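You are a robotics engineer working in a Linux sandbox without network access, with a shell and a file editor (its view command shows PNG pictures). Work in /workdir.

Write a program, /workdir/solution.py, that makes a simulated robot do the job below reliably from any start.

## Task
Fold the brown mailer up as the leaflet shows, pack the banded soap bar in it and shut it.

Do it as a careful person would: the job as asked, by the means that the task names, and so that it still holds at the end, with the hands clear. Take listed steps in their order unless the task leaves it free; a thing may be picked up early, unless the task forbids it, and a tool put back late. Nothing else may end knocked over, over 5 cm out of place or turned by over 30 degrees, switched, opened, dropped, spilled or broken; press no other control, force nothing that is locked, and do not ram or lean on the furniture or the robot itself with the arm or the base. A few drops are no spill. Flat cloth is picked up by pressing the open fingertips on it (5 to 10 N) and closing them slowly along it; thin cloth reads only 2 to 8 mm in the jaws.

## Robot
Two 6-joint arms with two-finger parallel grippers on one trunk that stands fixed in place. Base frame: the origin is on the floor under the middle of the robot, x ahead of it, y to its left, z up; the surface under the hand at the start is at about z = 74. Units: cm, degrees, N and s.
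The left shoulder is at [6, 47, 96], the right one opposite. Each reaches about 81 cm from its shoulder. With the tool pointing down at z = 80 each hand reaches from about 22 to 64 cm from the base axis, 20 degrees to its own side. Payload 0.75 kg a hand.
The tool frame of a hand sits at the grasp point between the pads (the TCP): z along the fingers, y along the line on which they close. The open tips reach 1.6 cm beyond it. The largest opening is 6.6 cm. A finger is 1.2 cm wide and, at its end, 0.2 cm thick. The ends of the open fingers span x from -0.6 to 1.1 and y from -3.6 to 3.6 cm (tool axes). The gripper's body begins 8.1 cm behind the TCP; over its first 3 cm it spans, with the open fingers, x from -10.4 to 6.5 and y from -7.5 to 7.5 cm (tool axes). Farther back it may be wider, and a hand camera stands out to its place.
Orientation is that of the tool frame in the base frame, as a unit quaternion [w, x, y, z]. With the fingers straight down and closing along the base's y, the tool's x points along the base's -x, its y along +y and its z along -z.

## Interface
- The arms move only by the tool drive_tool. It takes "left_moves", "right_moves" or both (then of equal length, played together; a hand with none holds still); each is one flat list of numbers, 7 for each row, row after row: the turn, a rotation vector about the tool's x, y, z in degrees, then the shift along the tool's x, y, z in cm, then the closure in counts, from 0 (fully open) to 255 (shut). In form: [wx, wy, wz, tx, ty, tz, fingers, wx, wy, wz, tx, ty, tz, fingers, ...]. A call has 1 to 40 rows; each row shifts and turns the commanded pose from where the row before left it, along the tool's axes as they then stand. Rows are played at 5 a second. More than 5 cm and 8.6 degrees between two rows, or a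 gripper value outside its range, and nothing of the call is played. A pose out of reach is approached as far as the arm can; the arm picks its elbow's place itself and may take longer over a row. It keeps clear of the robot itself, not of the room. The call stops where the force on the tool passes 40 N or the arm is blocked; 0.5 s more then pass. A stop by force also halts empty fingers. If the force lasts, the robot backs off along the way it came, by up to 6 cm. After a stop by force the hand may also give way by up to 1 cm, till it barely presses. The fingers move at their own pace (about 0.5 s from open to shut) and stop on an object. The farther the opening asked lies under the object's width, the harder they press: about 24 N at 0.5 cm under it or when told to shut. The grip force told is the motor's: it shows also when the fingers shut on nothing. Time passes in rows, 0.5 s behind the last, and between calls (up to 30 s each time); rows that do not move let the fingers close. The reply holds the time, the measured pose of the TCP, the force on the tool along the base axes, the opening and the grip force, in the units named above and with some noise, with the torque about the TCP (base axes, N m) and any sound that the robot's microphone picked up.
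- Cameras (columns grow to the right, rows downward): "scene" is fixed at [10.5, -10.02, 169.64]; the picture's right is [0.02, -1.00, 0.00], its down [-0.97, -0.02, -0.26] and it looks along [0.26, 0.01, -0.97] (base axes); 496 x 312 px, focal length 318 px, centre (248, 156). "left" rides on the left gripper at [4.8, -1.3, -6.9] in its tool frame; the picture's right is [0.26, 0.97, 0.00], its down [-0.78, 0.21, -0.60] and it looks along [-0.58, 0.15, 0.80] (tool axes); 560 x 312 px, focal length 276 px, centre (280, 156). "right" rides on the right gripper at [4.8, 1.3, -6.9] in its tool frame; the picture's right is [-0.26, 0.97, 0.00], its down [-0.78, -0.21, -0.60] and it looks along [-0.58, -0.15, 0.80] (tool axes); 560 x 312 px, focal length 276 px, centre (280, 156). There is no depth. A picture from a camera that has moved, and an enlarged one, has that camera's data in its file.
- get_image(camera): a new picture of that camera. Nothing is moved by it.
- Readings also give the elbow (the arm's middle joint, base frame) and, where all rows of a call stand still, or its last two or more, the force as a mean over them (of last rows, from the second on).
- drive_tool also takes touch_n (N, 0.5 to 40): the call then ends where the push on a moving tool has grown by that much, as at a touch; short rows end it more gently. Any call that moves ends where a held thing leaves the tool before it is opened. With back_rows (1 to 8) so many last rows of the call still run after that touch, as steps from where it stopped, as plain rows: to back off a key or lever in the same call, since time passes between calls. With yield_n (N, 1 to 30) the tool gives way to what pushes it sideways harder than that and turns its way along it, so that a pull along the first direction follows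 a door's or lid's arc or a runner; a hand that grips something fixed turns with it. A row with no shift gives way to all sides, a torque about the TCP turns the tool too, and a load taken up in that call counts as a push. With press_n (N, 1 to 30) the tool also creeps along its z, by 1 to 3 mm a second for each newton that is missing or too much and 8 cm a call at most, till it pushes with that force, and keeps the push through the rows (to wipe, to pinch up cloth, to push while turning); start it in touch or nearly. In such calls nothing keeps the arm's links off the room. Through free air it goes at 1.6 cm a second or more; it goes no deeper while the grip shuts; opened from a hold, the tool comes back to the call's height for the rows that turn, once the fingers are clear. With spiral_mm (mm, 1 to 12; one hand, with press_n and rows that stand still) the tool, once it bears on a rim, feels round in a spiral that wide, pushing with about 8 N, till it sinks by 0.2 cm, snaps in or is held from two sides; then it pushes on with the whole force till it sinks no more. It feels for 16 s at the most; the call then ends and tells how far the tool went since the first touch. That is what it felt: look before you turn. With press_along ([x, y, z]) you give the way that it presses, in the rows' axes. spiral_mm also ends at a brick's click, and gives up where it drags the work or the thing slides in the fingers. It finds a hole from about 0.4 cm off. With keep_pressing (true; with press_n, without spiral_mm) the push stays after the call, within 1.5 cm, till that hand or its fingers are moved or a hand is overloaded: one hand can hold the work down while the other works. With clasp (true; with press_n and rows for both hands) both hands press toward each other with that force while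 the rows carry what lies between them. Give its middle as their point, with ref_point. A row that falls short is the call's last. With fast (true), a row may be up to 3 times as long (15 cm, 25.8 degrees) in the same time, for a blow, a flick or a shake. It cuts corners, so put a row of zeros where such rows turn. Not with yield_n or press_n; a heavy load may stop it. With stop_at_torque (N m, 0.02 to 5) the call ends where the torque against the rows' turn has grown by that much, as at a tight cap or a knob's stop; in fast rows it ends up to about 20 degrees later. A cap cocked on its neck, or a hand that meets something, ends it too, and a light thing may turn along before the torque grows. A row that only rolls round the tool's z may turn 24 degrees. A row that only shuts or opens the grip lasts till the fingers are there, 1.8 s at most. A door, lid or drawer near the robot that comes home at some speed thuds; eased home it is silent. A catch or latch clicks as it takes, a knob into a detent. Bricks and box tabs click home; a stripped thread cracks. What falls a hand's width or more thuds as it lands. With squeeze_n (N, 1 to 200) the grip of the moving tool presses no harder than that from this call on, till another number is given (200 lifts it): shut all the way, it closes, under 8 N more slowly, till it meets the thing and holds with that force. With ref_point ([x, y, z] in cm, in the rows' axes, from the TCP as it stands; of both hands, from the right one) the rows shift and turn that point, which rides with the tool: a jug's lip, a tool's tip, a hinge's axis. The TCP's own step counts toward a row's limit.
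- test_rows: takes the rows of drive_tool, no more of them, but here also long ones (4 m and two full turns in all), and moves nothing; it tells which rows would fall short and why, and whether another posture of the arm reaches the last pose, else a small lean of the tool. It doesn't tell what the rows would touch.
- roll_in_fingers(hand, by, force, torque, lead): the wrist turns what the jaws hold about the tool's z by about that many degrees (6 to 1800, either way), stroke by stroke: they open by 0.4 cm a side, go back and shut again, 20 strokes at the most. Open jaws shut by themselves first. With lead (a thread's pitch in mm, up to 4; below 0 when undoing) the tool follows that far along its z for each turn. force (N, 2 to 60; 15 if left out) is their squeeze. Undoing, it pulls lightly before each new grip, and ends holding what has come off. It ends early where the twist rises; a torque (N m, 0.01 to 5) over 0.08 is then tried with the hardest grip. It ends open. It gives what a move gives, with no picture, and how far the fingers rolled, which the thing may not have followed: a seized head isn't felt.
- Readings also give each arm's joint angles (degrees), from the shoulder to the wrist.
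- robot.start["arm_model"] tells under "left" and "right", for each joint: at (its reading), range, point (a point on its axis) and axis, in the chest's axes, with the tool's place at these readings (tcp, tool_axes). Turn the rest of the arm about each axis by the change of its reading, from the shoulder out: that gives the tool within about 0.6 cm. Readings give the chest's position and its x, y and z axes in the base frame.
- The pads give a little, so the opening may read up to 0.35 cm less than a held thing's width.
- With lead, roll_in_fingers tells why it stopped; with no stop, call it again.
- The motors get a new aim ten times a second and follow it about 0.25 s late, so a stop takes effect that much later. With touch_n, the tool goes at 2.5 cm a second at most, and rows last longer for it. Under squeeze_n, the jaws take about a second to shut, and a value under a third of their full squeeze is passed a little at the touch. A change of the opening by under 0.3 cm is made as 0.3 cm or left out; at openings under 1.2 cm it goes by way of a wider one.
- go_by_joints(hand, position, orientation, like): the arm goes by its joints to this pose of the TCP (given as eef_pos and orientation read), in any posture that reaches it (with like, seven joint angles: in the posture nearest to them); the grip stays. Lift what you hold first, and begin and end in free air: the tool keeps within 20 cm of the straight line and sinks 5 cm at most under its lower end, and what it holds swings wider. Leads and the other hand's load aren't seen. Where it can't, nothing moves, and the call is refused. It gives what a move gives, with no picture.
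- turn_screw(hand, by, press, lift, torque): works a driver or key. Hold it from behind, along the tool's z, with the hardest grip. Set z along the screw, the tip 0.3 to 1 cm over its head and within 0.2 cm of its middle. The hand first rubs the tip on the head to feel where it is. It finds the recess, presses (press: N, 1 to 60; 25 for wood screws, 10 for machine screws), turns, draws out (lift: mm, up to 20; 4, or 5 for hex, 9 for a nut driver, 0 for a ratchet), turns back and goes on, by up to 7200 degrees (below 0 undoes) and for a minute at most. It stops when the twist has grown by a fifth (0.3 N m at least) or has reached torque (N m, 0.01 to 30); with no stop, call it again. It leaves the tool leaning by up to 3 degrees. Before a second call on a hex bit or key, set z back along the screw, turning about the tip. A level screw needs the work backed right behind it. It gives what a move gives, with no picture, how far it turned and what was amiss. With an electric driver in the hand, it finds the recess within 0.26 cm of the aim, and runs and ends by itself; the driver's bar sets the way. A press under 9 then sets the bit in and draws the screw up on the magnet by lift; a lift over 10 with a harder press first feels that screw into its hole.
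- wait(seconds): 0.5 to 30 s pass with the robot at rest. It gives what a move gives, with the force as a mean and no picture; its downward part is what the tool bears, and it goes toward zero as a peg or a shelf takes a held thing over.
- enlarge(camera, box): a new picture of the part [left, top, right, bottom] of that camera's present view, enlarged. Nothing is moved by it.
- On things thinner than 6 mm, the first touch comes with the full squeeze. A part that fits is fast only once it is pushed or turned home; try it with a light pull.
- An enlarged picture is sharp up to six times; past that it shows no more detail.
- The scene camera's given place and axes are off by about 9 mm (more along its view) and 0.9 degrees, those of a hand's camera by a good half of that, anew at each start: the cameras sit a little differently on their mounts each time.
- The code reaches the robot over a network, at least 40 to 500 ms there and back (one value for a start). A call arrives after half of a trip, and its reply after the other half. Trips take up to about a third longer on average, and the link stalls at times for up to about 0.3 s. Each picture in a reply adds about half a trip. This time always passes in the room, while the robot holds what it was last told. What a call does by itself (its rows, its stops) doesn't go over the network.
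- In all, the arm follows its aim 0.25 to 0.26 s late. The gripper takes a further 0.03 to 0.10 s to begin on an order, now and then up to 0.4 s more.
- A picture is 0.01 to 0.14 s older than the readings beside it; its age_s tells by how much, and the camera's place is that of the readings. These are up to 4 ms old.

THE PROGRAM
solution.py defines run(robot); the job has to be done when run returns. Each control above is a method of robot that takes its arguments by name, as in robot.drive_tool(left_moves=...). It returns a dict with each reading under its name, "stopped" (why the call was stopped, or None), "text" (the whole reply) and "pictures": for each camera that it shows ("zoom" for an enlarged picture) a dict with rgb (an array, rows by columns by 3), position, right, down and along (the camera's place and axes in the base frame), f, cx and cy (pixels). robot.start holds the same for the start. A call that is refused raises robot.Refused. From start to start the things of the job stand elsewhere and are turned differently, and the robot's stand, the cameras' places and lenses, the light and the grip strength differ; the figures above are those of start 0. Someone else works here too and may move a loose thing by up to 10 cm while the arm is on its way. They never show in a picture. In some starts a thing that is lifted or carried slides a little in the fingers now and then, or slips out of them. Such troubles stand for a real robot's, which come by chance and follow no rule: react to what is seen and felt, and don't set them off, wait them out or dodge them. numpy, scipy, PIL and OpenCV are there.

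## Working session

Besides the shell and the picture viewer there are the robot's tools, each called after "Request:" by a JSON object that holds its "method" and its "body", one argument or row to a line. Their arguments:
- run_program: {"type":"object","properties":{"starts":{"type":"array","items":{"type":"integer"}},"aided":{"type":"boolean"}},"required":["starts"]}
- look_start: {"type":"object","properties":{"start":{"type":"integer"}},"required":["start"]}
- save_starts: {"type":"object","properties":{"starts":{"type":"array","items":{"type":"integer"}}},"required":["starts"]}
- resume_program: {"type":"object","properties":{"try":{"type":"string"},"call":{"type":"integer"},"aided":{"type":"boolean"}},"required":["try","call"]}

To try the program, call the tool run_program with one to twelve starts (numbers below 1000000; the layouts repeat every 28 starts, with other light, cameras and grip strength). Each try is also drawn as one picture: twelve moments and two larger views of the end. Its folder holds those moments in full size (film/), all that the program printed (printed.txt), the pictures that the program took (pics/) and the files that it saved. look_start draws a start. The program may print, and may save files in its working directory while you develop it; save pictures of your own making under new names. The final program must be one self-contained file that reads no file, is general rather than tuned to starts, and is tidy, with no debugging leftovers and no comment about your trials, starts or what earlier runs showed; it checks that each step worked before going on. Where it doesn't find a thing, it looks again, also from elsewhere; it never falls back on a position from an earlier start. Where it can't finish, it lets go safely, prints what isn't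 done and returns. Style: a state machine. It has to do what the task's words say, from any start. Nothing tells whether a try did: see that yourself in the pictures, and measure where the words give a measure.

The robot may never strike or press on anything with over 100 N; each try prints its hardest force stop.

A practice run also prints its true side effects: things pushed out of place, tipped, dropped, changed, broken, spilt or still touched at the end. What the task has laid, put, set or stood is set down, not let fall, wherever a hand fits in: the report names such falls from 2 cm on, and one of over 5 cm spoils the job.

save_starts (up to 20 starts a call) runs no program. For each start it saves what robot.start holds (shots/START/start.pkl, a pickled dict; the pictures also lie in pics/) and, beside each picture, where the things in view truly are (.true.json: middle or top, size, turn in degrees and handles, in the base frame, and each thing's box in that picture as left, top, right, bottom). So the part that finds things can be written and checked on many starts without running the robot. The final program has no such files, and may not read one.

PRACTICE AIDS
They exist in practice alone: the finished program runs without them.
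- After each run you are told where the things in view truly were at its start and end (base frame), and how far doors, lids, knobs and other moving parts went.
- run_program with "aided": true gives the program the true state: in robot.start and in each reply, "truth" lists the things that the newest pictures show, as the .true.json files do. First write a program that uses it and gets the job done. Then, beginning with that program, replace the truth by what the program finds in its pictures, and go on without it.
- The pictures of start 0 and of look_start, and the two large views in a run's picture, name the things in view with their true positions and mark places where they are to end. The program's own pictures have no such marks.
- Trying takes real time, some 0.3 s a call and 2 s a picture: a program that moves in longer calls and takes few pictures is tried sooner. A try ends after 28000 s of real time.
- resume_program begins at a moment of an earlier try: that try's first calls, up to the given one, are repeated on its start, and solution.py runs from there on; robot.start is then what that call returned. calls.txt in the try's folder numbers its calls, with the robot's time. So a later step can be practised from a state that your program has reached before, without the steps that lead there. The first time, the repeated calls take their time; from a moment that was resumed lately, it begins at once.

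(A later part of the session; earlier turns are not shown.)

Request:
{"method": "resume_program", "body": {
  "try": "runs/120_start81",
  "call": 60,
  "aided": true
}}

```text
start 81: the program ran to its end; ended at 1461 s after 690 calls; force stops 7, the hardest at 47 N; side effects: none; picture: runs/129_start81/film.png
truly, at the start (base frame, cm): brown mailer middle [35.0, 3.0, 74.1], turned -79.0 degrees; banded soap bar middle [28.9, -26.1, 75.5], turned -29.0 degrees; brown mailer inside top [35.4, 3.0, 74.3], turned -79.0 degrees; guest soap middle [38.8, -37.0, 76.7], turned -88.0 degrees; guest soap middle [44.8, -37.0, 76.7], turned -93.0 degrees; guest soap middle [32.8, -37.0, 76.7], turned -92.0 degrees; brown mailer right inner wall middle [38.4, -14.4, 74.1], turned to -0.0 degrees (shut 90.0, open 0.0); brown mailer right wall top middle [37.8, -11.5, 74.1], turned to -0.0 degrees (shut 90.0, open 0.0); guest soap middle [26.8, -37.0, 76.7], turned -87.0 degrees; brown mailer right outer wall middle [37.2, -8.4, 74.1], turned to -0.0 degrees (shut 90.0, open 0.0); brown mailer right back ear middle [44.7, -6.1, 74.1], turned to 0.0 degrees (shut 90.0, open 0.0); brown mailer front wall middle [27.3, 1.5, 74.1], turned to 0.0 degrees (shut 90.0, open 0.0); brown mailer left front ear middle [25.4, 12.0, 74.1], turned to -0.0 degrees (shut 90.0, open 0.0); brown mailer left outer wall middle [32.9, 14.4, 74.1], turned to -0.0 degrees (shut 90.0, open 0.0); brown mailer left wall top middle [32.3, 17.4, 74.1], turned to -0.0 degrees (shut 90.0, open 0.0); brown mailer right lid wing middle [52.3, -3.6, 74.1], turned to 0.0 degrees (shut 90.0, open 0.0)
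truly, at the end (base frame, cm): brown mailer middle [35.1, 0.7, 74.1], turned -79.0 degrees; banded soap bar middle [28.9, -26.1, 75.5], turned -29.0 degrees; brown mailer inside top [35.5, 0.7, 74.3], turned -79.0 degrees; brown mailer left inner wall middle [33.0, 11.5, 81.4], turned to 54.2 degrees (shut 90.0, open 0.0); brown mailer left wall top middle [32.8, 12.7, 78.9], turned to 14.7 degrees (shut 90.0, open 0.0); brown mailer left lid wing middle [40.1, 11.5, 82.7], turned to -0.6 degrees (shut 90.0, open 0.0); brown mailer tuck flap middle [38.8, 1.4, 89.3], turned to 1.0 degrees (shut 90.0, open 0.0); brown mailer left front ear middle [29.9, 8.1, 77.3], turned to 94.3 degrees (shut 90.0, open 0.0); brown mailer left outer wall middle [33.1, 11.0, 76.4], turned to 52.9 degrees (shut 90.0, open 0.0); brown mailer right front ear middle [33.1, -8.6, 77.3], turned to 83.5 degrees (shut 90.0, open 0.0); brown mailer left back ear middle [38.7, 10.5, 77.5], turned to 76.6 degrees (shut 90.0, open 0.0); brown mailer right lid wing middle [43.7, -7.6, 82.6], turned to 0.9 degrees (shut 90.0, open 0.0); brown mailer right inner wall middle [38.5, -16.7, 74.3], turned to 0.9 degrees (shut 90.0, open 0.0); brown mailer right wall top middle [37.9, -13.8, 74.2], turned to 0.8 degrees (shut 90.0, open 0.0); brown mailer lid middle [41.9, 2.0, 82.6], turned to 69.4 degrees (shut 90.0, open 0.0); brown mailer right outer wall middle [37.3, -10.7, 74.2], turned to 0.3 degrees (shut 90.0, open 0.0)
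truly, parts that move: brown mailer right inner wall turns from 90 (shut) to 0 (open) degrees: -0 at the start, -0 to 1.6 on the way, 0.9 at the end; brown mailer right wall top turns from 90 (shut) to 0 (open) degrees: -0 at the start, -0.3 to 1.6 on the way, 0.8 at the end; brown mailer right outer wall turns from 90 (shut) to 0 (open) degrees: -0 at the start, -0.2 to 5.1 on the way, 0.3 at the end; brown mailer right back ear turns from 90 (shut) to 0 (open) degrees: 0 at the start, -36 to 142.5 on the way, 80.7 at the end; brown mailer front wall turns from 90 (shut) to 0 (open) degrees: 0 at the start, 0 to 139.7 on the way, 74 at the end; brown mailer left front ear turns from 90 (shut) to 0 (open) degrees: -0 at the start, -10.4 to 164.8 on the way, 94.3 at the end; brown mailer left outer wall turns from 90 (shut) to 0 (open) degrees: -0 at the start, -0 to 93.1 on the way, 52.9 at the end; brown mailer left wall top turns from 90 (shut) to 0 (open) degrees: -0 at the start, -0 to 16.9 on the way, 14.7 at the end
lift the front wall: the mailer is not where it was
fold the front wall up: the mailer is not where it was
raise the back wall: the mailer is not where it was
fold the left ears in: the mailer is not where it was
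fold the left ears in: the mailer is not where it was
fold the left ears in: the mailer is not where it was
raise the left wall: the mailer is not where it was
roll the left wall in: stopped in row 35 (left hand): the force on the tool passed its limit at 47 N (the readings are from after the stop); the commanded pose is now the measured one
roll the left wall in: stopped in row 4 (left hand): the force on the tool passed its limit at 40 N (the readings are from after the stop); the commanded pose is now the measured one
roll the left wall in: stopped in row 29 (left hand): the force on the tool passed its limit at 47 N (the readings are from after the stop); the commanded pose is now the measured one
roll the left wall in: stopped in row 4 (left hand): the force on the tool passed its limit at 40 N (the readings are from after the stop); the commanded pose is now the measured one
roll the left wall in: stopped in row 3 (left hand): the force on the tool passed its limit at 46 N (the readings are from after the stop); the commanded pose is now the measured one
roll the left wall in: stopped in row 3 (left hand): the force on the tool passed its limit at 40 N (the readings are from after the stop); the commanded pose is now the measured one
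roll the left wall in: stopped in row 4 (left hand): the force on the tool passed its limit at 41 N (the readings are from after the stop); the commanded pose is now the measured one
```

```bash
cd /workdir && grep -E '^\[|TROUBLE|^==|RESULT|END|!!' runs/129_*/out.txt | grep -v click | sed -E 's/\| off.*\]//' | cut -c1-130
```

```text
== 1 lift the front wall 
TROUBLE lift the front wall the mailer is not where it was
[3] look 132s [35.2  3.6 11.2] fit 0.98    
== 1 lift the front wall (try 1)
[4] look 164s [35.9  1.6  9.4] fit 0.98    
[5] look 201s [35.9  1.6  9.6] fit 0.98 front=15   
== 1 lift the front wall (try 2)
[6] look 243s [35.8  1.8 10.2] fit 0.98 front=34   
== 2 fold the front wall up 
TROUBLE fold the front wall up the mailer is not where it was
[8] look 273s [36.5  1.3 10.9] fit 0.99 front=33   
== 2 fold the front wall up (try 1)
[9] look 300s [35.6  1.2  9.8] fit 0.99 front=33   
[10] look 335s [35.6  1.3 10.1] fit 0.97 front=80   
== 3 raise the back wall 
TROUBLE raise the back wall the mailer is not where it was
[12] look 368s [34.9  1.   9. ] fit 0.99 front=66   
== 3 raise the back wall (try 1)
[13] look 448s [35.1  0.5  5.2] fit 0.96 back=77 front=80 lid=7   
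== 4 crease the back wall 
[14] look 475s [35.3  1.  10. ] fit 0.97 back=75 front=80 lid=7   
[15] look 524s [35.1  0.8 10.3] fit 0.92 back=90 front=69 Lbe=-17 lid=8 Rbe=-17   
== 5 fold the left ears in 
TROUBLE fold the left ears in the mailer is not where it was
[17] look 559s [33.9  0.1 17.9] fit 0.90 back=69 front=70 Lbe=-12 lid=39 Rbe=-12   
== 5 fold the left ears in (try 1)
[18] look 587s [35.3  1.  10.2] fit 0.94 back=73 front=80 Lbe=-12 lid=38 Rbe=-12   
TROUBLE fold the left ears in the mailer is not where it was
[20] look 621s [38.1  2.1 13.2] fit 0.93 back=40 front=58 Lbe=-6 lid=76 Rbe=-6   
== 5 fold the left ears in (try 2)
[21] look 649s [35.5  1.2  9.8] fit 0.96 back=40 front=74 Lbe=-7 lid=75 Rbe=-7   
TROUBLE fold the left ears in the mailer is not where it was
[23] look 677s [37.5  2.7  3.8] fit 0.92 back=36 front=56 Lbe=-8 lid=74 Rbe=-7  TILT 1 
== 5 fold the left ears in (try 3)
[24] look 706s [35.6  1.2 10.2] fit 0.96 back=36 front=74 Lbe=-6 lid=75 Rbe=-5   
[25] look 786s [36.   0.9  6.7] fit 0.95 back=44 front=63 Lbe=79 Lfe=84 lid=68 Rbe=-6   
== 6 fold the right ears in 
[26] look 853s [35.9  1.3  6.9] fit 0.96 back=40 front=65 Lbe=77 Lfe=83 lid=67 Rbe=83 Rfe=89   
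== 7 raise the left wall 
TROUBLE raise the left wall the mailer is not where it was
[28] look 882s [35.8  1.3  6.5] fit 0.97 back=40 front=66 Lbe=78 Lfe=82 lid=67 Rbe=83 Rfe=85   Lfe-6
== 7 raise the left wall (try 1)
[29] look 935s [35.9  1.3  7.1] fit 0.93 back=40 front=75 Lbe=76 Lfe=76 Lo=47 Lt=5 lid=67 Rbe=84 Rfe=90   Lfe-12 Rfe+6
== 8 roll the left wall in 
   !! 978.0 {'stopped': 'stopped in row 35 (left hand): the force on the tool passed its limit at 47 N (the readings are from afte
TROUBLE roll the left wall in stopped in row 35 (left hand): the force on the tool passed its limit at 47 N (the readings are from
[31] look 997s [36.1  1.   8.7] fit 0.94 back=44 front=75 Lbe=77 Lfe=73 Li=30 Lo=50 Lt=27 lid=70 Rbe=85 Rfe=91   Lfe-15 Lt+11 Li-1
== 8 roll the left wall in (try 1)
   !! 1041.3 {'stopped': 'stopped in row 4 (left hand): the force on the tool passed its limit at 40 N (the readings are from afte
TROUBLE roll the left wall in stopped in row 4 (left hand): the force on the tool passed its limit at 40 N (the readings are from 
[33] look 1060s [36.2  0.9 10. ] fit 0.94 back=45 front=75 Lbe=81 Lfe=70 Li=32 Lo=51 Lt=25 lid=70 Rbe=86 Rfe=91   Lfe-18 Lt+13 Li-
== 8 roll the left wall in (try 2)
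[34] look 1090s [35.7  1.1 10. ] fit 0.95 back=44 front=75 Lbe=82 Lfe=68 Li=35 Lo=50 Lt=23 lid=70 Rbe=85 Rfe=91   Lfe-20 Lbe+5 Lt+
   !! 1132.8 {'stopped': 'stopped in row 29 (left hand): the force on the tool passed its limit at 47 N (the readings are from aft
TROUBLE roll the left wall in stopped in row 29 (left hand): the force on the tool passed its limit at 47 N (the readings are from
[36] look 1152s [35.7  1.2 11.9] fit 0.94 back=45 front=75 Lbe=81 Lfe=68 Li=33 Lo=51 Lt=28 lid=70 Rbe=86 Rfe=92   Lfe-21 Lt+13 Li-
== 8 roll the left wall in (try 3)
   !! 1195.4 {'stopped': 'stopped in row 4 (left hand): the force on the tool passed its limit at 40 N (the readings are from afte
TROUBLE roll the left wall in stopped in row 4 (left hand): the force on the tool passed its limit at 40 N (the readings are from 
[38] look 1214s [35.5  1.4 13.4] fit 0.92 back=45 front=75 Lbe=82 Lfe=68 Li=32 Lo=51 Lt=25 lid=70 Rbe=86 Rfe=92   Lfe-23 Lt+13 Li-
== 8 roll the left wall in (try 4)
[39] look 1245s [35.3  1.2 10.2] fit 0.95 back=44 front=75 Lbe=80 Lfe=67 Li=36 Lo=51 Lt=21 lid=70 Rbe=85 Rfe=92   Lfe-24 Lt+8 Li-1
   !! 1287.2 {'stopped': 'stopped in row 3 (left hand): the force on the tool passed its limit at 46 N (the readings are from afte
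TROUBLE roll the left wall in stopped in row 3 (left hand): the force on the tool passed its limit at 46 N (the readings are from 
[41] look 1306s [35.3  1.4 11.9] fit 0.93 back=45 front=75 Lbe=82 Lfe=68 Li=31 Lo=52 Lt=25 lid=70 Rbe=85 Rfe=90   Lfe-26 Lbe+5 Lt+
== 8 roll the left wall in (try 5)
   !! 1352.2 {'stopped': 'stopped in row 3 (left hand): the force on the tool passed its limit at 40 N (the readings are from afte
TROUBLE roll the left wall in stopped in row 3 (left hand): the force on the tool passed its limit at 40 N (the readings are from 
[43] look 1371s [35.4  1.6 13.4] fit 0.93 back=45 front=75 Lbe=82 Lfe=68 Li=32 Lo=52 Lt=25 lid=70 Rbe=85 Rfe=91   Lfe-27 Lbe+5 Lt+
== 8 roll the left wall in (try 6)
[44] look 1399s [35.3  1.2 10.3] fit 0.93 back=45 front=75 Lbe=82 Lfe=65 Li=38 Lo=51 Lt=22 lid=71 Rbe=85 Rfe=91   Lfe-29 Lbe+5 Lt+
   !! 1441.7 {'stopped': 'stopped in row 4 (left hand): the force on the tool passed its limit at 41 N (the readings are from afte
TROUBLE roll the left wall in stopped in row 4 (left hand): the force on the tool passed its limit at 41 N (the readings are from 
[46] look 1461s [35.3  1.3 11.4] fit 0.92 back=45 front=75 Lbe=83 Lfe=65 Li=33 Lo=52 Lt=27 lid=71 Rbe=86 Rfe=92   Lfe-29 Lbe+6 Lt+
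RESULT 8 1461s
```

```bash
cd /workdir && wc -l dev/*.py dev/head.txt && cat dev/head.txt && cat mk.py
```

```text
    16 dev/an1.py
    26 dev/an2.py
    42 dev/an3.py
    29 dev/an4.py
    22 dev/an5.py
   107 dev/box.py
    51 dev/coll.py
   418 dev/core.py
    96 dev/dbg.py
    10 dev/e1.py
    28 dev/e10.py
    16 dev/e11.py
    19 dev/e2.py
    12 dev/e3.py
    32 dev/e4.py
    28 dev/e5.py
    21 dev/e6.py
    28 dev/e7.py
    29 dev/e8.py
    20 dev/e9.py
    44 dev/earscan.py
     7 dev/exp.py
    20 dev/holdscan.py
    33 dev/kin.py
   112 dev/lib0.py
    14 dev/lk.py
    51 dev/reachscan.py
    24 dev/scan.py
   380 dev/see.py
    28 dev/soapscan.py
   904 dev/task.py
   594 dev/task_v1.py
    71 dev/vis0.py
     6 dev/head.txt
  3338 total
"""Fold a mailer up from its flat blank, pack the soap bar in it and shut it.

The hands' cameras first look at the flat blank from all round, which tells where the blank lies and how far the arms
are off their readings. A state machine then goes through the leaflet's steps; after each it fits a model of the
mailer to three pictures, and goes on only when the step is seen done. Units: cm, degrees, N.
"""
#!/usr/bin/env python3
"""mk.py final | mk.py [RUN:STATE [LAST]]  -> solution.py   (Q=1: no pictures at notes)"""
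import sys,os,glob,py_compile,re
os.chdir('/workdir'); state=None; first=0; last=18
src=''.join(open(f'dev/{f}.py').read() for f in('core','box','see','task'))
if sys.argv[1:]==['final']:
    src=open('dev/head.txt').read()+''.join(l for l in src.splitlines(True) if '#DEV' not in l)
else:
    if len(sys.argv)>1 and ':' in sys.argv[1]:
        state={}
        for item in sys.argv[1].split(','):
            r,st=item.split(':'); d=glob.glob(f'runs/{r}')[0]; clock,blob=open(f'{d}/state_{st}.txt').read().split(); state[float(clock)]=(int(re.match(r'\d+',st)[0]),blob)
            c=min((abs(float(l.split()[1])-float(clock)),int(l.split()[0])) for l in open(f'{d}/calls.txt') if l.split()[3]=='wait')
            print('resume',d,'call',c)
    if len(sys.argv)>2: last=sys.argv[2]
    src+=open('dev/dbg.py').read()+f'FIRST,LAST={first},{last}\nSTATE={state!r}\nQUIET={bool(os.environ.get("Q"))}\nCAMS={os.environ.get("V","").split()}\nMAXTRIES={os.environ.get("T","TRIES")}\nFAULT={os.environ.get("F")}\n'
open('solution.py','w').write(src); py_compile.compile('solution.py')
```

```bash
cd /workdir && cat dev/task.py | head -470
```

```text
# ---------------------------------------------------------------- handling the mailer

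OTHER = {"left": "right", "right": "left"}

# Where the mailer lies for a step, so that both hands can work on it. With the work top square to the robot: (x, y, heading);
# with the top at a slant: (depth from its near edge, place along that edge, heading).
Site = namedtuple("Site", "square slanting")
PRYING = Site((35.9, 1.0, 10), (7.8, -26.5, 26))
FOLDING = Site((35.4, 1.0, 10), (8.2, -26.5, 26))
CORNERING = Site((35.4, 1.0, 10), (8.5, -24.5, 7))
TURNED = Site((35.5, 2.5, -12), (8.5, -24.5, -8))
PACKING = Site((32.3, -2.0, 0), (7.0, -20.0, -9))
MIDDLE = Site((35.0, 0.0, 0), (9.0, -23.0, 0))


class Work:
    """Hands, eyes and mailer, and the moves that all steps share."""

    def __init__(self, robot):
        self.robot, self.hands = robot, Hands(robot)
        self.eyes, self.box = Eyes(robot, self.hands), None
        self.views, self.confirmed, self.taken, self.pressed = [], True, None, False

    @property
    def slanting(self):
        """Whether the work top stands at a slant to the robot, so that the right hand has to reach far."""
        return self.eyes.top.angle > 20

    def on(self, panel, folds, spot, R, grip=None, **more):
        """Aim at a spot of the blank, with these creases folded so far."""
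        return Aim(self.box.point(*spot, panel, folds), R, grip, **more)

    def held(self, name, tilt, bearing, roll):
        """Axes of a hand whose fingers lean by `tilt` toward the lid (bearing 0) or the mailer's far side (90)."""
        return rz(self.box.yaw) @ slanted(name, tilt, bearing, roll)

    def poke(self, panel, folds, spot, R, force=0.0, gap=0.0, finger=0, face=1):
        """Aim that puts a fingertip on the outside (face 1) or inside (-1) of a panel."""
        inward = face * self.box.frame(panel, folds)[0][:, 2]
        corner = np.clip(4 * R.T @ inward, -1, 1) * (0.6, 0.2, 0)
        return self.on(panel, folds, (*spot, CARD * (face < 0)), R, closure(gap), at=finger_tip(finger, gap) + corner, push=force * inward)

    def park(self, stance=WATCH):
        x, y, _ = self.site(MIDDLE)
        self.hands.travel({name: self.eyes.stance(name, stance, vec(x, y + 7 * s, TABLE), 35.5) for name, s in SIDE.items()})

    def look(self, *parts):
        """Take the hands away and find the mailer again, these parts newly folded."""
        for stance, reach, swing in ((LOW if self.box.folds["lid"] > 80 else WATCH, 12, 24), ((15, 40, 40), 16, 60), ((5, 90, 90), 16, 180)):
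            self.park(stance)
            self.views = self.eyes.views(self.box)
            box, fit = track(self.box, self.views, parts, reach, swing)
            self.seen(box, fit, parts)  #DEV
            if fit > 0.65:
                self.box, self.confirmed = box, False
                return
        raise Lost("the mailer is not seen standing on the table")

    def confirm(self):
        """Is the mailer still where it was seen?"""
        box, fit = track(self.box, self.eyes.views(self.box), reach=11, swing=12)
        self.say("   confirm", box.place - self.box.place, round(fit, 2))  #DEV
        if fit < 0.45 or (np.abs(box.place - self.box.place) > (1.0, 1.0, 4.0)).any():
            raise Trouble("the mailer is not where it was")
        self.confirmed = True

    def approach(self, aims, back=6.0, near=1.0, side=0.0):
        """Bring hands from afar to just short of their aims, along the fingers; before the first touch, look once more."""
        self.hands.travel({name: aim.but(side - back * aim.R[:, 2] + 2 * UP) for name, aim in aims.items()})
        self.hands.move({name: aim.but(-near * aim.R[:, 2]) for name, aim in aims.items()}, step=1.5)
        self.hands.settle(*aims)
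        if not self.confirmed:
            self.confirm()

    def withdraw(self, *names, back=6.0, up=2.0):
        ways = {}
        for name in names:
            aim = self.hands[name].aim.but(push=(0, 0, 0))
            ways[name] = [aim.but(-0.6 * aim.R[:, 2]), aim.but(-back * aim.R[:, 2] + up * UP)]
        self.hands.move(ways, step=1.5)

    def let_go(self, name, gap=3.0, back=5.0):
        aim = self.hands[name].aim.but(push=(0, 0, 0))
        self.hands.move({name: [aim, aim.but(grip=closure(gap))]}, free=False, dwell=2)
        self.withdraw(name, back=back)

    def hold(self, name, aim, force=20.0, side=0.0):
        """Hold the mailer down with shut fingertips."""
        self.approach({name: aim}, side=side)
        self.hands.move({name: [aim, aim.but(push=(0, 0, -force))]}, step=0.5, free=False)

    def hold_floor(self, name, x, y, R):
        """With the lid up, the hand comes from the front, so that it nudges the lid back and does not land on its edge."""
        self.hold(name, Aim(self.box.point(x, y, CARD), R, SHUT), side=self.box.way(-3.2 * (self.box.folds["back"] > 80), 0, 0))

    def hold_left_wall(self, tilt=72):
        """Nudge the tray into line with both fingertips, then hold it down by its left wall, just clear of the lid."""
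        hands, R = self.hands, self.held("left", tilt, 90, 90)

        def aim(y, z):
            return Aim(self.box.point(-1.0, y, z), R, closure(5.2), at=TIP - (0.6 * np.sign(R[2, 0]), 0, 0))
        wall, nudge = 8.97 + 0.5 * cos(tilt), 0.6
        self.approach({"left": aim(wall + 0.8, 5.3)}, near=0.0)
        hands.move({"left": aim(wall - nudge, 5.3)}, step=0.4, free=False, dwell=2)
        self.box.centre += self.box.way(0, hands["left"].miss() @ self.box.way(0, 1, 0) - nudge, 0)
        hands.move({"left": [aim(wall + 0.4, 5.3), aim(wall + 0.4, 6.4), aim(8.62, 6.4)]}, step=0.8)
        hands.settle("left")
        hands.move({"left": [aim(8.62, 5.8), aim(8.62, 5.8).but(push=-12 * UP)]}, step=0.5, free=False)

    def leave_left_wall(self):
        aim = self.hands["left"].aim.but(push=(0, 0, 0))
        self.hands.move({"left": [aim, aim.but(0.5 * UP), aim.but(self.box.way(0, 6, 3))]}, step=1.5)

    def together(self, name, way, step=1.0, brace=0.85):
        """Move a hand that works on the mailer, while the hand that holds it down pushes back."""
        holder = self.hands[OTHER[name]].aim
        braced = [holder.but(push=holder.push * UP - brace * aim.push * (1, 1, 0)) for aim in way]
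        self.hands.move({name: way, OTHER[name]: braced}, step=step, free=False)

    def shut_on_card(self, name, aim):
        self.hands.move({name: aim}, step=0.8, free=False, dwell=3)
        if not 0.05 < self.hands[name].gap < 0.6:
            raise Trouble(f"the {name} hand did not get hold of the card")

    def pinch_front(self, name, y, slant=0.0, camera=1, depth=3.0):
        """Take the standing front wall by its faces at `y`, the hand slanting out to its own side."""
        box, upright = self.box, {"front": 89}
        axes = box.frame("front", upright)[0]
        R = tool_axes(axes @ vec(cos(slant), -SIDE[name] * sin(slant), 0), axes @ vec(0, camera * SIDE[name], 0))
        pinch = self.on("front", upright, (depth - 10.6, y, CARD / 2), R, SHUT)
        self.approach({name: pinch.but(box.way(-3.5 * cos(box.folds["front"]), 0, 0), grip=closure(4.5))}, near=0.0)
        self.shut_on_card(name, pinch)
        return pinch

    def tip_up(self, name, pinch, pivots, angle):
        """Tip the mailer about two of its corners; gives the way back."""
        first, second = (self.box.point(*corner, 0) for corner in pivots)
        way = []
        for share in np.linspace(0, 1, 4):
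            swing = turn(unit(second - first) * angle * share)
            way.append(pinch.but(point=first + swing @ (pinch.point - first) + 0.4 * share * UP, R=swing @ pinch.R))
        self.hands.move({name: way}, step=0.6, free=False, dwell=2)
        return way[::-1]

    def drag(self, place):
        """Press a fingertip of each hand on the flat blank and draw it to a place."""
        box, hands = self.box, self.hands
        halfway = vec(*place[:2], box.yaw + 0.3 * (place[2] - box.yaw))
        spots, axes = {}, {}

        def awkwardness(spot):
            backed = min(self.eyes.top.depth(blank.point(*spot)) for blank in (box, Mailer(*place))) > 2
            return not backed, abs(box.point(*spot)[0] - 35)
        for name, s in SIDE.items():
            spots[name] = min(((x, 10.5 * s, CARD) for x in (-3.5, 0, 3.5, 7.5)), key=awkwardness)
            leans = [slanted(name, tilt, 80, 0) for tilt in (12, 22, 32, 42)]
            beyond = box.point(*spots[name]) + (1.5, -1.5 * s, 2)
            axes[name] = next((R for R in leans if hands[name].reaches(Aim(beyond, R))), leans[-1])

        def aims(where, force=0.0):
            return {name: Aim(Mailer(*where).point(*spots[name]), axes[name], SHUT, push=-force * UP) for name in HANDS}
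        self.approach(aims(box.place))
        hands.move(aims(box.place), step=0.5, free=False)
        way = [aims(where, 9) for where in [*np.linspace(box.place, halfway, 4), *np.linspace(halfway, place, 4)[1:]]]
        hands.move({name: [both[name] for both in way] for name in HANDS}, step=0.6, free=False, dwell=2)
        lead = dict.fromkeys(HANDS, np.zeros(3))
        for _ in range(4):
            short = {name: (aim.point - hands[name].where()) * (1, 1, 0) for name, aim in way[-1].items()}
            if max(map(np.linalg.norm, short.values())) < 0.3:
                break
            lead = {name: lead[name] + short[name] for name in HANDS}
            hands.move({name: aim.but(lead[name]) for name, aim in way[-1].items()}, step=0.6, free=False, dwell=2)
        hands.move(way[-1], free=False)
        self.box = Mailer(*place, box.folds)
        self.withdraw(*HANDS)

    def slide(self, name, place):
        """Slide the mailer over the table with the hand that holds it."""
        aim, box = self.hands[name].aim, self.box
        way = []
        for x, y, yaw in np.linspace(box.place, place, 5):
            R = rz(yaw - box.yaw)
            way.append(aim.but(point=vec(x, y, TABLE) + R @ (aim.point - box.centre), R=R @ aim.R))
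        self.hands.move({name: way}, step=0.8, free=False)
        self.box = Mailer(*place, box.folds)

    def site(self, site):
        """Place and heading of a working site, shifted sideways with the free part of the work top."""
        top = self.eyes.top
        if not top:
            return vec(*site.square)
        (u, v, heading), usual = (vec(top.near, 0, 0) + site.slanting, -2.5) if self.slanting else (site.square, 23.5)
        x, y, _ = rz(top.angle) @ vec(u, v + np.interp(top.left - usual, (-7, 0, 5), (-5.6, 0, 2)), 0)
        return vec(x, y, heading)

    def bring_to(self, place, exactly=False):
        """Move the mailer to where both hands can work on it, unless it is there."""
        overhung = self.box.folds["tuck"] > 30 and self.box.folds["lid"] > -15
        for slack in (0.5 if exactly else 1.0, 1.0, 1.5, 2.0):
            if (np.abs((self.box.place - place) @ rz(self.eyes.top.angle)) < (slack + overhung) * vec(1.0, 1.6, 4.0)).all():
                return
            if self.box.folds["front"] < 45:
                self.drag(place)
            elif overhung:
                self.hold_left_wall(tilt=60)
                self.slide("left", place)
                self.leave_left_wall()
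            else:
                name = "left" if self.box.centre[1] > -5 and self.box.yaw < 20 else "right"
                self.pinch_front(name, 3.0 * SIDE[name], 26, -1, 1.5 if self.box.locked("right outer") else 3.0)    # above the soap
                self.slide(name, place)
                self.let_go(name, back=8)
            self.look("front", "back")
        raise Trouble("the mailer does not stay where it is put")

    def set_back(self):
        """Put the soap bar down where it was taken, if it is still in the hand."""
        taken, self.taken = self.taken, None
        if taken and self.hands["right"].gap > 2:
            height = max(self.hands["right"].where(TIP)[2] - taken.point[2], 0)
            self.hands.travel({"right": taken.but(height * UP)})
            self.hands.move({"right": taken}, step=1.0, free=False)

    def back_off(self):
        """After a step that went wrong: open both hands and draw them out along their fingers."""
        hands, waiting = self.hands, list(HANDS)
        for step in (hands.slacken, self.set_back):
            with suppress(Trouble):
                step()
        for name in HANDS * 2:
            with suppress(Trouble):
                if name in waiting:
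                    hands.move({name: hands[name].aim.but(grip=closure(hands[name].gap + 3))}, free=False, dwell=3, squeeze_n=200)
                    if hands[name].where(TIP)[2] < TABLE + 21:
                        self.withdraw(name, back=7, up=3)
                    waiting.remove(name)
        with suppress(Trouble):
            self.park()
        hands.agree()


# ---------------------------------------------------------------- the steps

# How the hand is held while it turns an ear: (ear's angle, lean, bearing, roll)
EAR_HANDS = {
    "left back ear": ((-20, 42, 105, -120), (20, 42, 92, -135), (90, 46, 90, -180), (138, 50, 88, -192)),
    "right back ear": ((-20, 46, 80, 60), (90, 46, 75, 60), (140, 48, 70, 62)),
    "left front ear": ((-20, 14, 100, -180), (138, 18, 100, -180)),
    "right front ear": ((-20, 14, 50, -80), (90, 15, 75, -90), (140, 20, 95, -90)),
}
# Where and how the other hand holds the floor down meanwhile: (x, y, lean, bearing, roll)
EAR_HOLDS = {"left": (-0.8, 3.6, 15, 75, -180), "right": (-1.0, -2.5, 20, 52, -90)}
# Folds from which on an ear counts as folded in, and a wing as turned far enough to be crimped
EAR_IN, WING_TURNED = {"front": 45, "back": 65}, 38


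def spring_back(peak):
    """The angle that a crease keeps after it was folded so far."""
    return 0.62 * peak - 5.5 * np.sign(peak)


class Job(Work):
    """The leaflet's steps. Card springs back, so each crease is folded well past where it is to stay."""

    def survey(self):
        """Find the flat blank, and learn from it where the hands and cameras truly are."""
        eyes, hands = self.eyes, self.hands
        aside = {name: Aim((32, 2 + 30 * s, 94), DOWN, OPEN) for name, s in SIDE.items()}

        def blank(view, guess=Mailer(36, -2, 0), swing=180):
            return follow(search(guess, [view], 21, swing, 1.5), [view])[0]
        hands.travel(aside)
        view = eyes.scene_view(vec(40, -2, TABLE), 34)
        box = before = blank(view)
        if not locate_camera(view, box):
            self.park()
            box = blank(eyes.hand_view("left"))
            hands.travel(aside)
            before = blank(eyes.scene_view(box.point(5, 0, 0), 23), box, 12)
        sightings = {}
        for name in HANDS:
            sightings[name] = eyes.sightings(name, box)
            hands.travel({name: aside[name]})
            view = eyes.scene_view(box.point(5, 0, 0), 23)
            again = blank(view, before, 36)
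            self.say("   survey", box.place, before.place, again.place, len(sightings[name]))  #DEV
            if np.linalg.norm(again.centre - before.centre) > 1.0:
                raise Trouble("the blank has been moved")
        box = eyes.calibrate(box, sightings)
        self.say("   calibrated", box.place, [len(sightings[name]) for name in HANDS])  #DEV
        if locate_camera(view, box):
            eyes.scene.pose = view.pose
        scene = eyes.scene_view(box.centre, 60)
        self.park()
        eyes.top, self.box = find_top(scene, [scene, *eyes.views(box)]), box
        if self.slanting:
            hands["right"].stretch = 56.3        # this arm works far out there, and an arm that is almost straight misjudges its force
        self.anchor()  #DEV
        self.say("   top", eyes.top)  #DEV

    # -- front and back walls

    def pad(self, along=0, forward=4):
        """Axes of an open hand whose outer pad faces the front wall's edge, and which finger that is."""
        out, edge = self.box.way(-1, 0, 0), self.box.way(0, -1, 0)
        R = turn(forward * edge) @ tool_axes(-UP * cos(along) - edge * sin(along), edge)
        return R, int(np.sign(R[:, 1] @ out))

    def lift_front(self):
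        if self.slanting:
            self.scoop_front()
        else:
            self.pry_front()
        self.box.folds["front"] = 30
        self.withdraw(*HANDS)

    def scoop_front(self):
        """Put a fingertip under the front wall where it overhangs the work top, and lift it."""
        (R, finger), y = self.pad(forward=35), -3.5

        def aim(angle, force=0.0, x=-9.5):
            folds = {"front": angle}
            return self.on("front", folds, (x, y, 0), R, closure(5.0), at=finger_tip(finger, 5.0), push=force * self.box.frame("front", folds)[0][:, 2])
        self.hold_behind_front(0.0, -2.0)
        self.approach({"right": aim(-15, x=-12.0)}, back=4, near=0.0)
        self.together("right", [aim(-26)] + [aim(a, 3) for a in np.linspace(-14, 72, 8)], step=0.8)
        self.note("scooped", "right", "left")  #DEV
        self.together("right", [aim(50), aim(25), aim(20, x=-12.5)], step=1.2)

    def pry_front(self):
        """Seat a pad on the table against the front wall's edge, and lift the edge by friction."""
        box, top, push = self.box, 44, 8.0
        (R, finger), y = self.pad(), 2.3 if box.centre[1] < -1.5 else -2.3

        def aim(angle, off=0.0, force=0.0, up=0.0):
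            axes = box.frame("front", {"front": angle})[0]
            return self.on("front", {"front": angle}, (-10.6 - off, y, 0), R, closure(5.0), at=finger_tip(finger, 5.0),
                           push=force * axes[:, 0] + up * axes[:, 2])
        self.hold_behind_front(2.1, y)
        self.approach({"right": aim(0, 0.5)})
        seat = [aim(0, 0.5), aim(0, 0.5, 0, -7), aim(0, 0, 0, -7), aim(0, 0, 3, -7), aim(0, 0, 6, -7), aim(0, 0, 6, -13), aim(0, 0, push, -13)]
        self.together("right", seat, step=0.4, brace=1.0)
        lift = [aim(a, 0, np.interp(a, (25, 42), (push, 7)), 4.5) for a in np.linspace(2, top, 8)]
        self.together("right", [aim(0, 0, push)] + lift, step=0.5, brace=1.0)
        self.note("pried", "right", "left")  #DEV
        self.together("right", [aim(top, 0, 4), aim(top), aim(top, 1.5)])

    def sweep_front(self, begin):
        """Push the lifted front wall over, with a pad behind its edge, and let it spring back."""
        box, hands = self.box, self.hands
        (R, finger), overlap = self.pad(along=15), 1.1

        def aim(angle, off=0.0, load=0.0):
            gap, axes = np.interp(angle, (30, 100), (5.0, 2.5)), box.frame("front", {"front": angle})[0]
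            result = self.on("front", {"front": angle}, (-10.6 + (angle > 90) * overlap, -4.5, 0), R, closure(gap), at=finger_tip(finger, gap))
            result.point += box.way(-off, 0, 0) - (angle <= 90) * overlap * UP
            result.point[2] = max(result.point[2], TABLE + 0.35)
            result.push = load * (5 * axes[:, 2] + np.interp(angle, (20, 50), (6.0, 1.5)) * axes[:, 0])
            return result
        clear = aim(begin, 1.5)
        if np.linalg.norm(hands["right"].where() - clear.point) > 8:
            hands.travel({"right": clear.but((overlap + 3) * UP)})
        hands.move({"right": [clear.but((overlap + 1) * UP), clear]}, step=1.5)
        self.together("right", [aim(begin), aim(begin + 1, 0, 1)] + [aim(a, 0, 1) for a in np.linspace(begin + 8, 143, 9)], step=1.5)
        self.robot.wait(seconds=3)
        self.note("swept", "right")  #DEV
        self.together("right", [aim(a) for a in np.linspace(138, 76, 5)] + [aim(76, 1.5), aim(76, 1.5).but((overlap + 2) * UP)], step=2.5)
        box.folds["front"] = 76

    def hold_behind_front(self, x, y):
        self.hold("left", Aim(self.box.point(x, y, CARD), self.box.axes(lean(-25, -26), (-0.55, -0.83, 0)), SHUT), 22)

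    def fold_front(self):
        self.hold_behind_front(3.4, -1.0 + 2.0 * (self.box.centre[1] < -1.5))
        self.sweep_front(min(self.box.folds["front"] - 2, 60))
        self.withdraw(*HANDS)

    def hold_right_flap(self):
        """Hold the blank down so far out that the lid's wing swings past the hand."""
        self.hold_floor("right", 1.0, -16.3, self.held("right", 34, 90, 0))

    def raise_back(self):
        """Tip the blank by its front wall, slip a finger under the lid and lift the back wall with it."""
        box, hands = self.box, self.hands

        def fork(angle, load=0.0):
            folds = {"back": min(angle, 140), "lid": min(angle / 3, 10) * load + max(angle - 140, 0)}
            R = rz(np.interp(angle, (12, 27, 100), (19, 10, -20))) @ self.held("left", 54, 90, np.interp(angle, (12, 27), (28, 18)))
            edge = np.interp(angle, (50, 90), (1, 0))
            return self.on("tuck", folds, (22.8, 5 + 2.3 * edge, 0), R, OPEN, at=finger_tip(1) + vec(0.7 * (1 - edge), 0, -2.5 * edge),
                           push=load * 1.6 * box.frame("lid", folds)[0][:, 2])
        flat, begin = box.folds["back"] < 10, max(box.folds["back"] - 4, 8.2)
        under = fork(begin)
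        hands.travel({"left": under.but(box.way(0, 4.5, 5))})
        hands.move({"left": under.but(box.way(0, 4.5, 0))})
        hands.settle("left")
        if flat:
            lower = self.tip_up("right", self.pinch_front("right", 5.5, 16), ((4.6, -20.4), (24.5, -7.0)), 10)
            hands.move({"left": under}, step=1.5)
            hands.move({"right": lower}, step=0.8, free=False)
            self.let_go("right")
            self.hold_floor("right", -1.0, 1.0, box.axes(lean(5, 12), (0.2 * self.slanting, -1, 0)))
            self.together("left", [fork(a, 1) for a in np.linspace(10, 62, 6)], step=1.5)
            self.together("left", [fork(a) for a in np.linspace(55, 26, 4)], step=2.5)
            self.withdraw("right", back=7)
            self.note("half", "left")  #DEV
        self.hold_right_flap()
        if not flat:
            hands.move({"left": under}, step=1.5)
        self.together("left", [fork(a, 1) for a in np.linspace(32 if flat else begin + 6, 80, 5)], step=1.5)
        self.together("left", [fork(a, 1) for a in np.linspace(90, 143, 6)], step=1.5)
        self.robot.wait(seconds=3)
        self.note("143", "left", "right")  #DEV
        self.together("left", [fork(a) for a in np.linspace(135, 70, 6)], step=2.5)
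        box.folds.update(back=77, lid=4)
        self.withdraw(*HANDS)

    def crease_back(self):
        """Lay the back wall over and press it down, so that it stays upright."""
        box, hands = self.box, self.hands
        self.hold_right_flap()

        def aim(angle, x, force=0.0, bend=2.0):
            R = self.held("left", np.interp(angle, (95, 136), (42, 16)), np.interp(angle, (95, 136), (99, 110)), 0)
            return self.poke("back" if x < 10.65 else "lid", {"back": angle, "lid": bend}, (x, 1.5), R, force)
        behind = aim(min(box.folds["back"] - 14, 62), 21.5)
        hands.travel({"left": [behind.but(box.way(0, 14, 5)), behind.but(4 * UP)]})
        hands.move({"left": behind})
        over = [aim(a, 21.5, 1.5, 6) for a in np.linspace(80, 136, 6)]
        self.together("left", over + [aim(138, 17, 2, 6), aim(139, 13, 3, 4), aim(140, 9.5, 5)], step=1.5)
        press = aim(151, 9.5, 10.5)
        self.together("left", [press.but(push=press.push * (0.6, 0.6, 1.1))], step=0.5)
        self.robot.wait(seconds=10)
        self.note("pressed", "left", "right")  #DEV
        way = [aim(140, 9.5), aim(136, 13), aim(132, 17), aim(128, 21.5)] + [aim(a, 21.5) for a in np.linspace(115, 75, 4)]
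        self.together("left", way, step=2.5)
        hands.move({"left": way[-1].but(box.way(1, 0, 6))})
        box.folds.update({"back": 88, "left back ear": -20, "right back ear": -20})
        self.withdraw("right")

    # -- ears and side walls

    def fold_ear(self, name, panel):
        table = np.array(EAR_HANDS[panel], float)
        spot = (7.4 if "back" in panel else -7.4, 12.1 * SIDE[name])

        def aim(angle, force=0.0):
            R = self.held(name, *(np.interp(angle, table[:, 0], table[:, i]) for i in (1, 2, 3)))
            return self.poke(panel, {panel: angle}, spot, R, force)
        begin = min(self.box.folds[panel], 0)
        clear = 1.8 if "back" in panel else -0.8 - 4 * cos(self.box.folds["front"])    # the wall leans out over the ear
        self.approach({name: aim(begin - 19).but(self.box.way(clear, 0, 0))}, near=0.0)
        self.together(name, [aim(a, 1.8) for a in np.linspace(begin, 142, 12)], step=0.8)
        self.robot.wait(seconds=3)
        self.note(panel, name)  #DEV
        self.together(name, [aim(a) for a in np.linspace(128, 60, 5)], step=1.5)
        self.box.folds[panel] = 82
        self.withdraw(name)

    def fold_ears(self, name):
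        box, other = self.box, OTHER[name]
        x, y, *stance = EAR_HOLDS[other]
        self.hold_floor(other, x, y, self.held(other, *stance))
        back, front = f"{name} back ear", f"{name} front ear"
        if box.folds[back] < EAR_IN["back"]:
            self.fold_ear(name, back)
        if box.folds[front] < EAR_IN["front"]:
            self.hands.travel({name: Aim(box.point(-3, 20 * SIDE[name], 14), self.held(name, *EAR_HANDS[front][0][1:]))})
```

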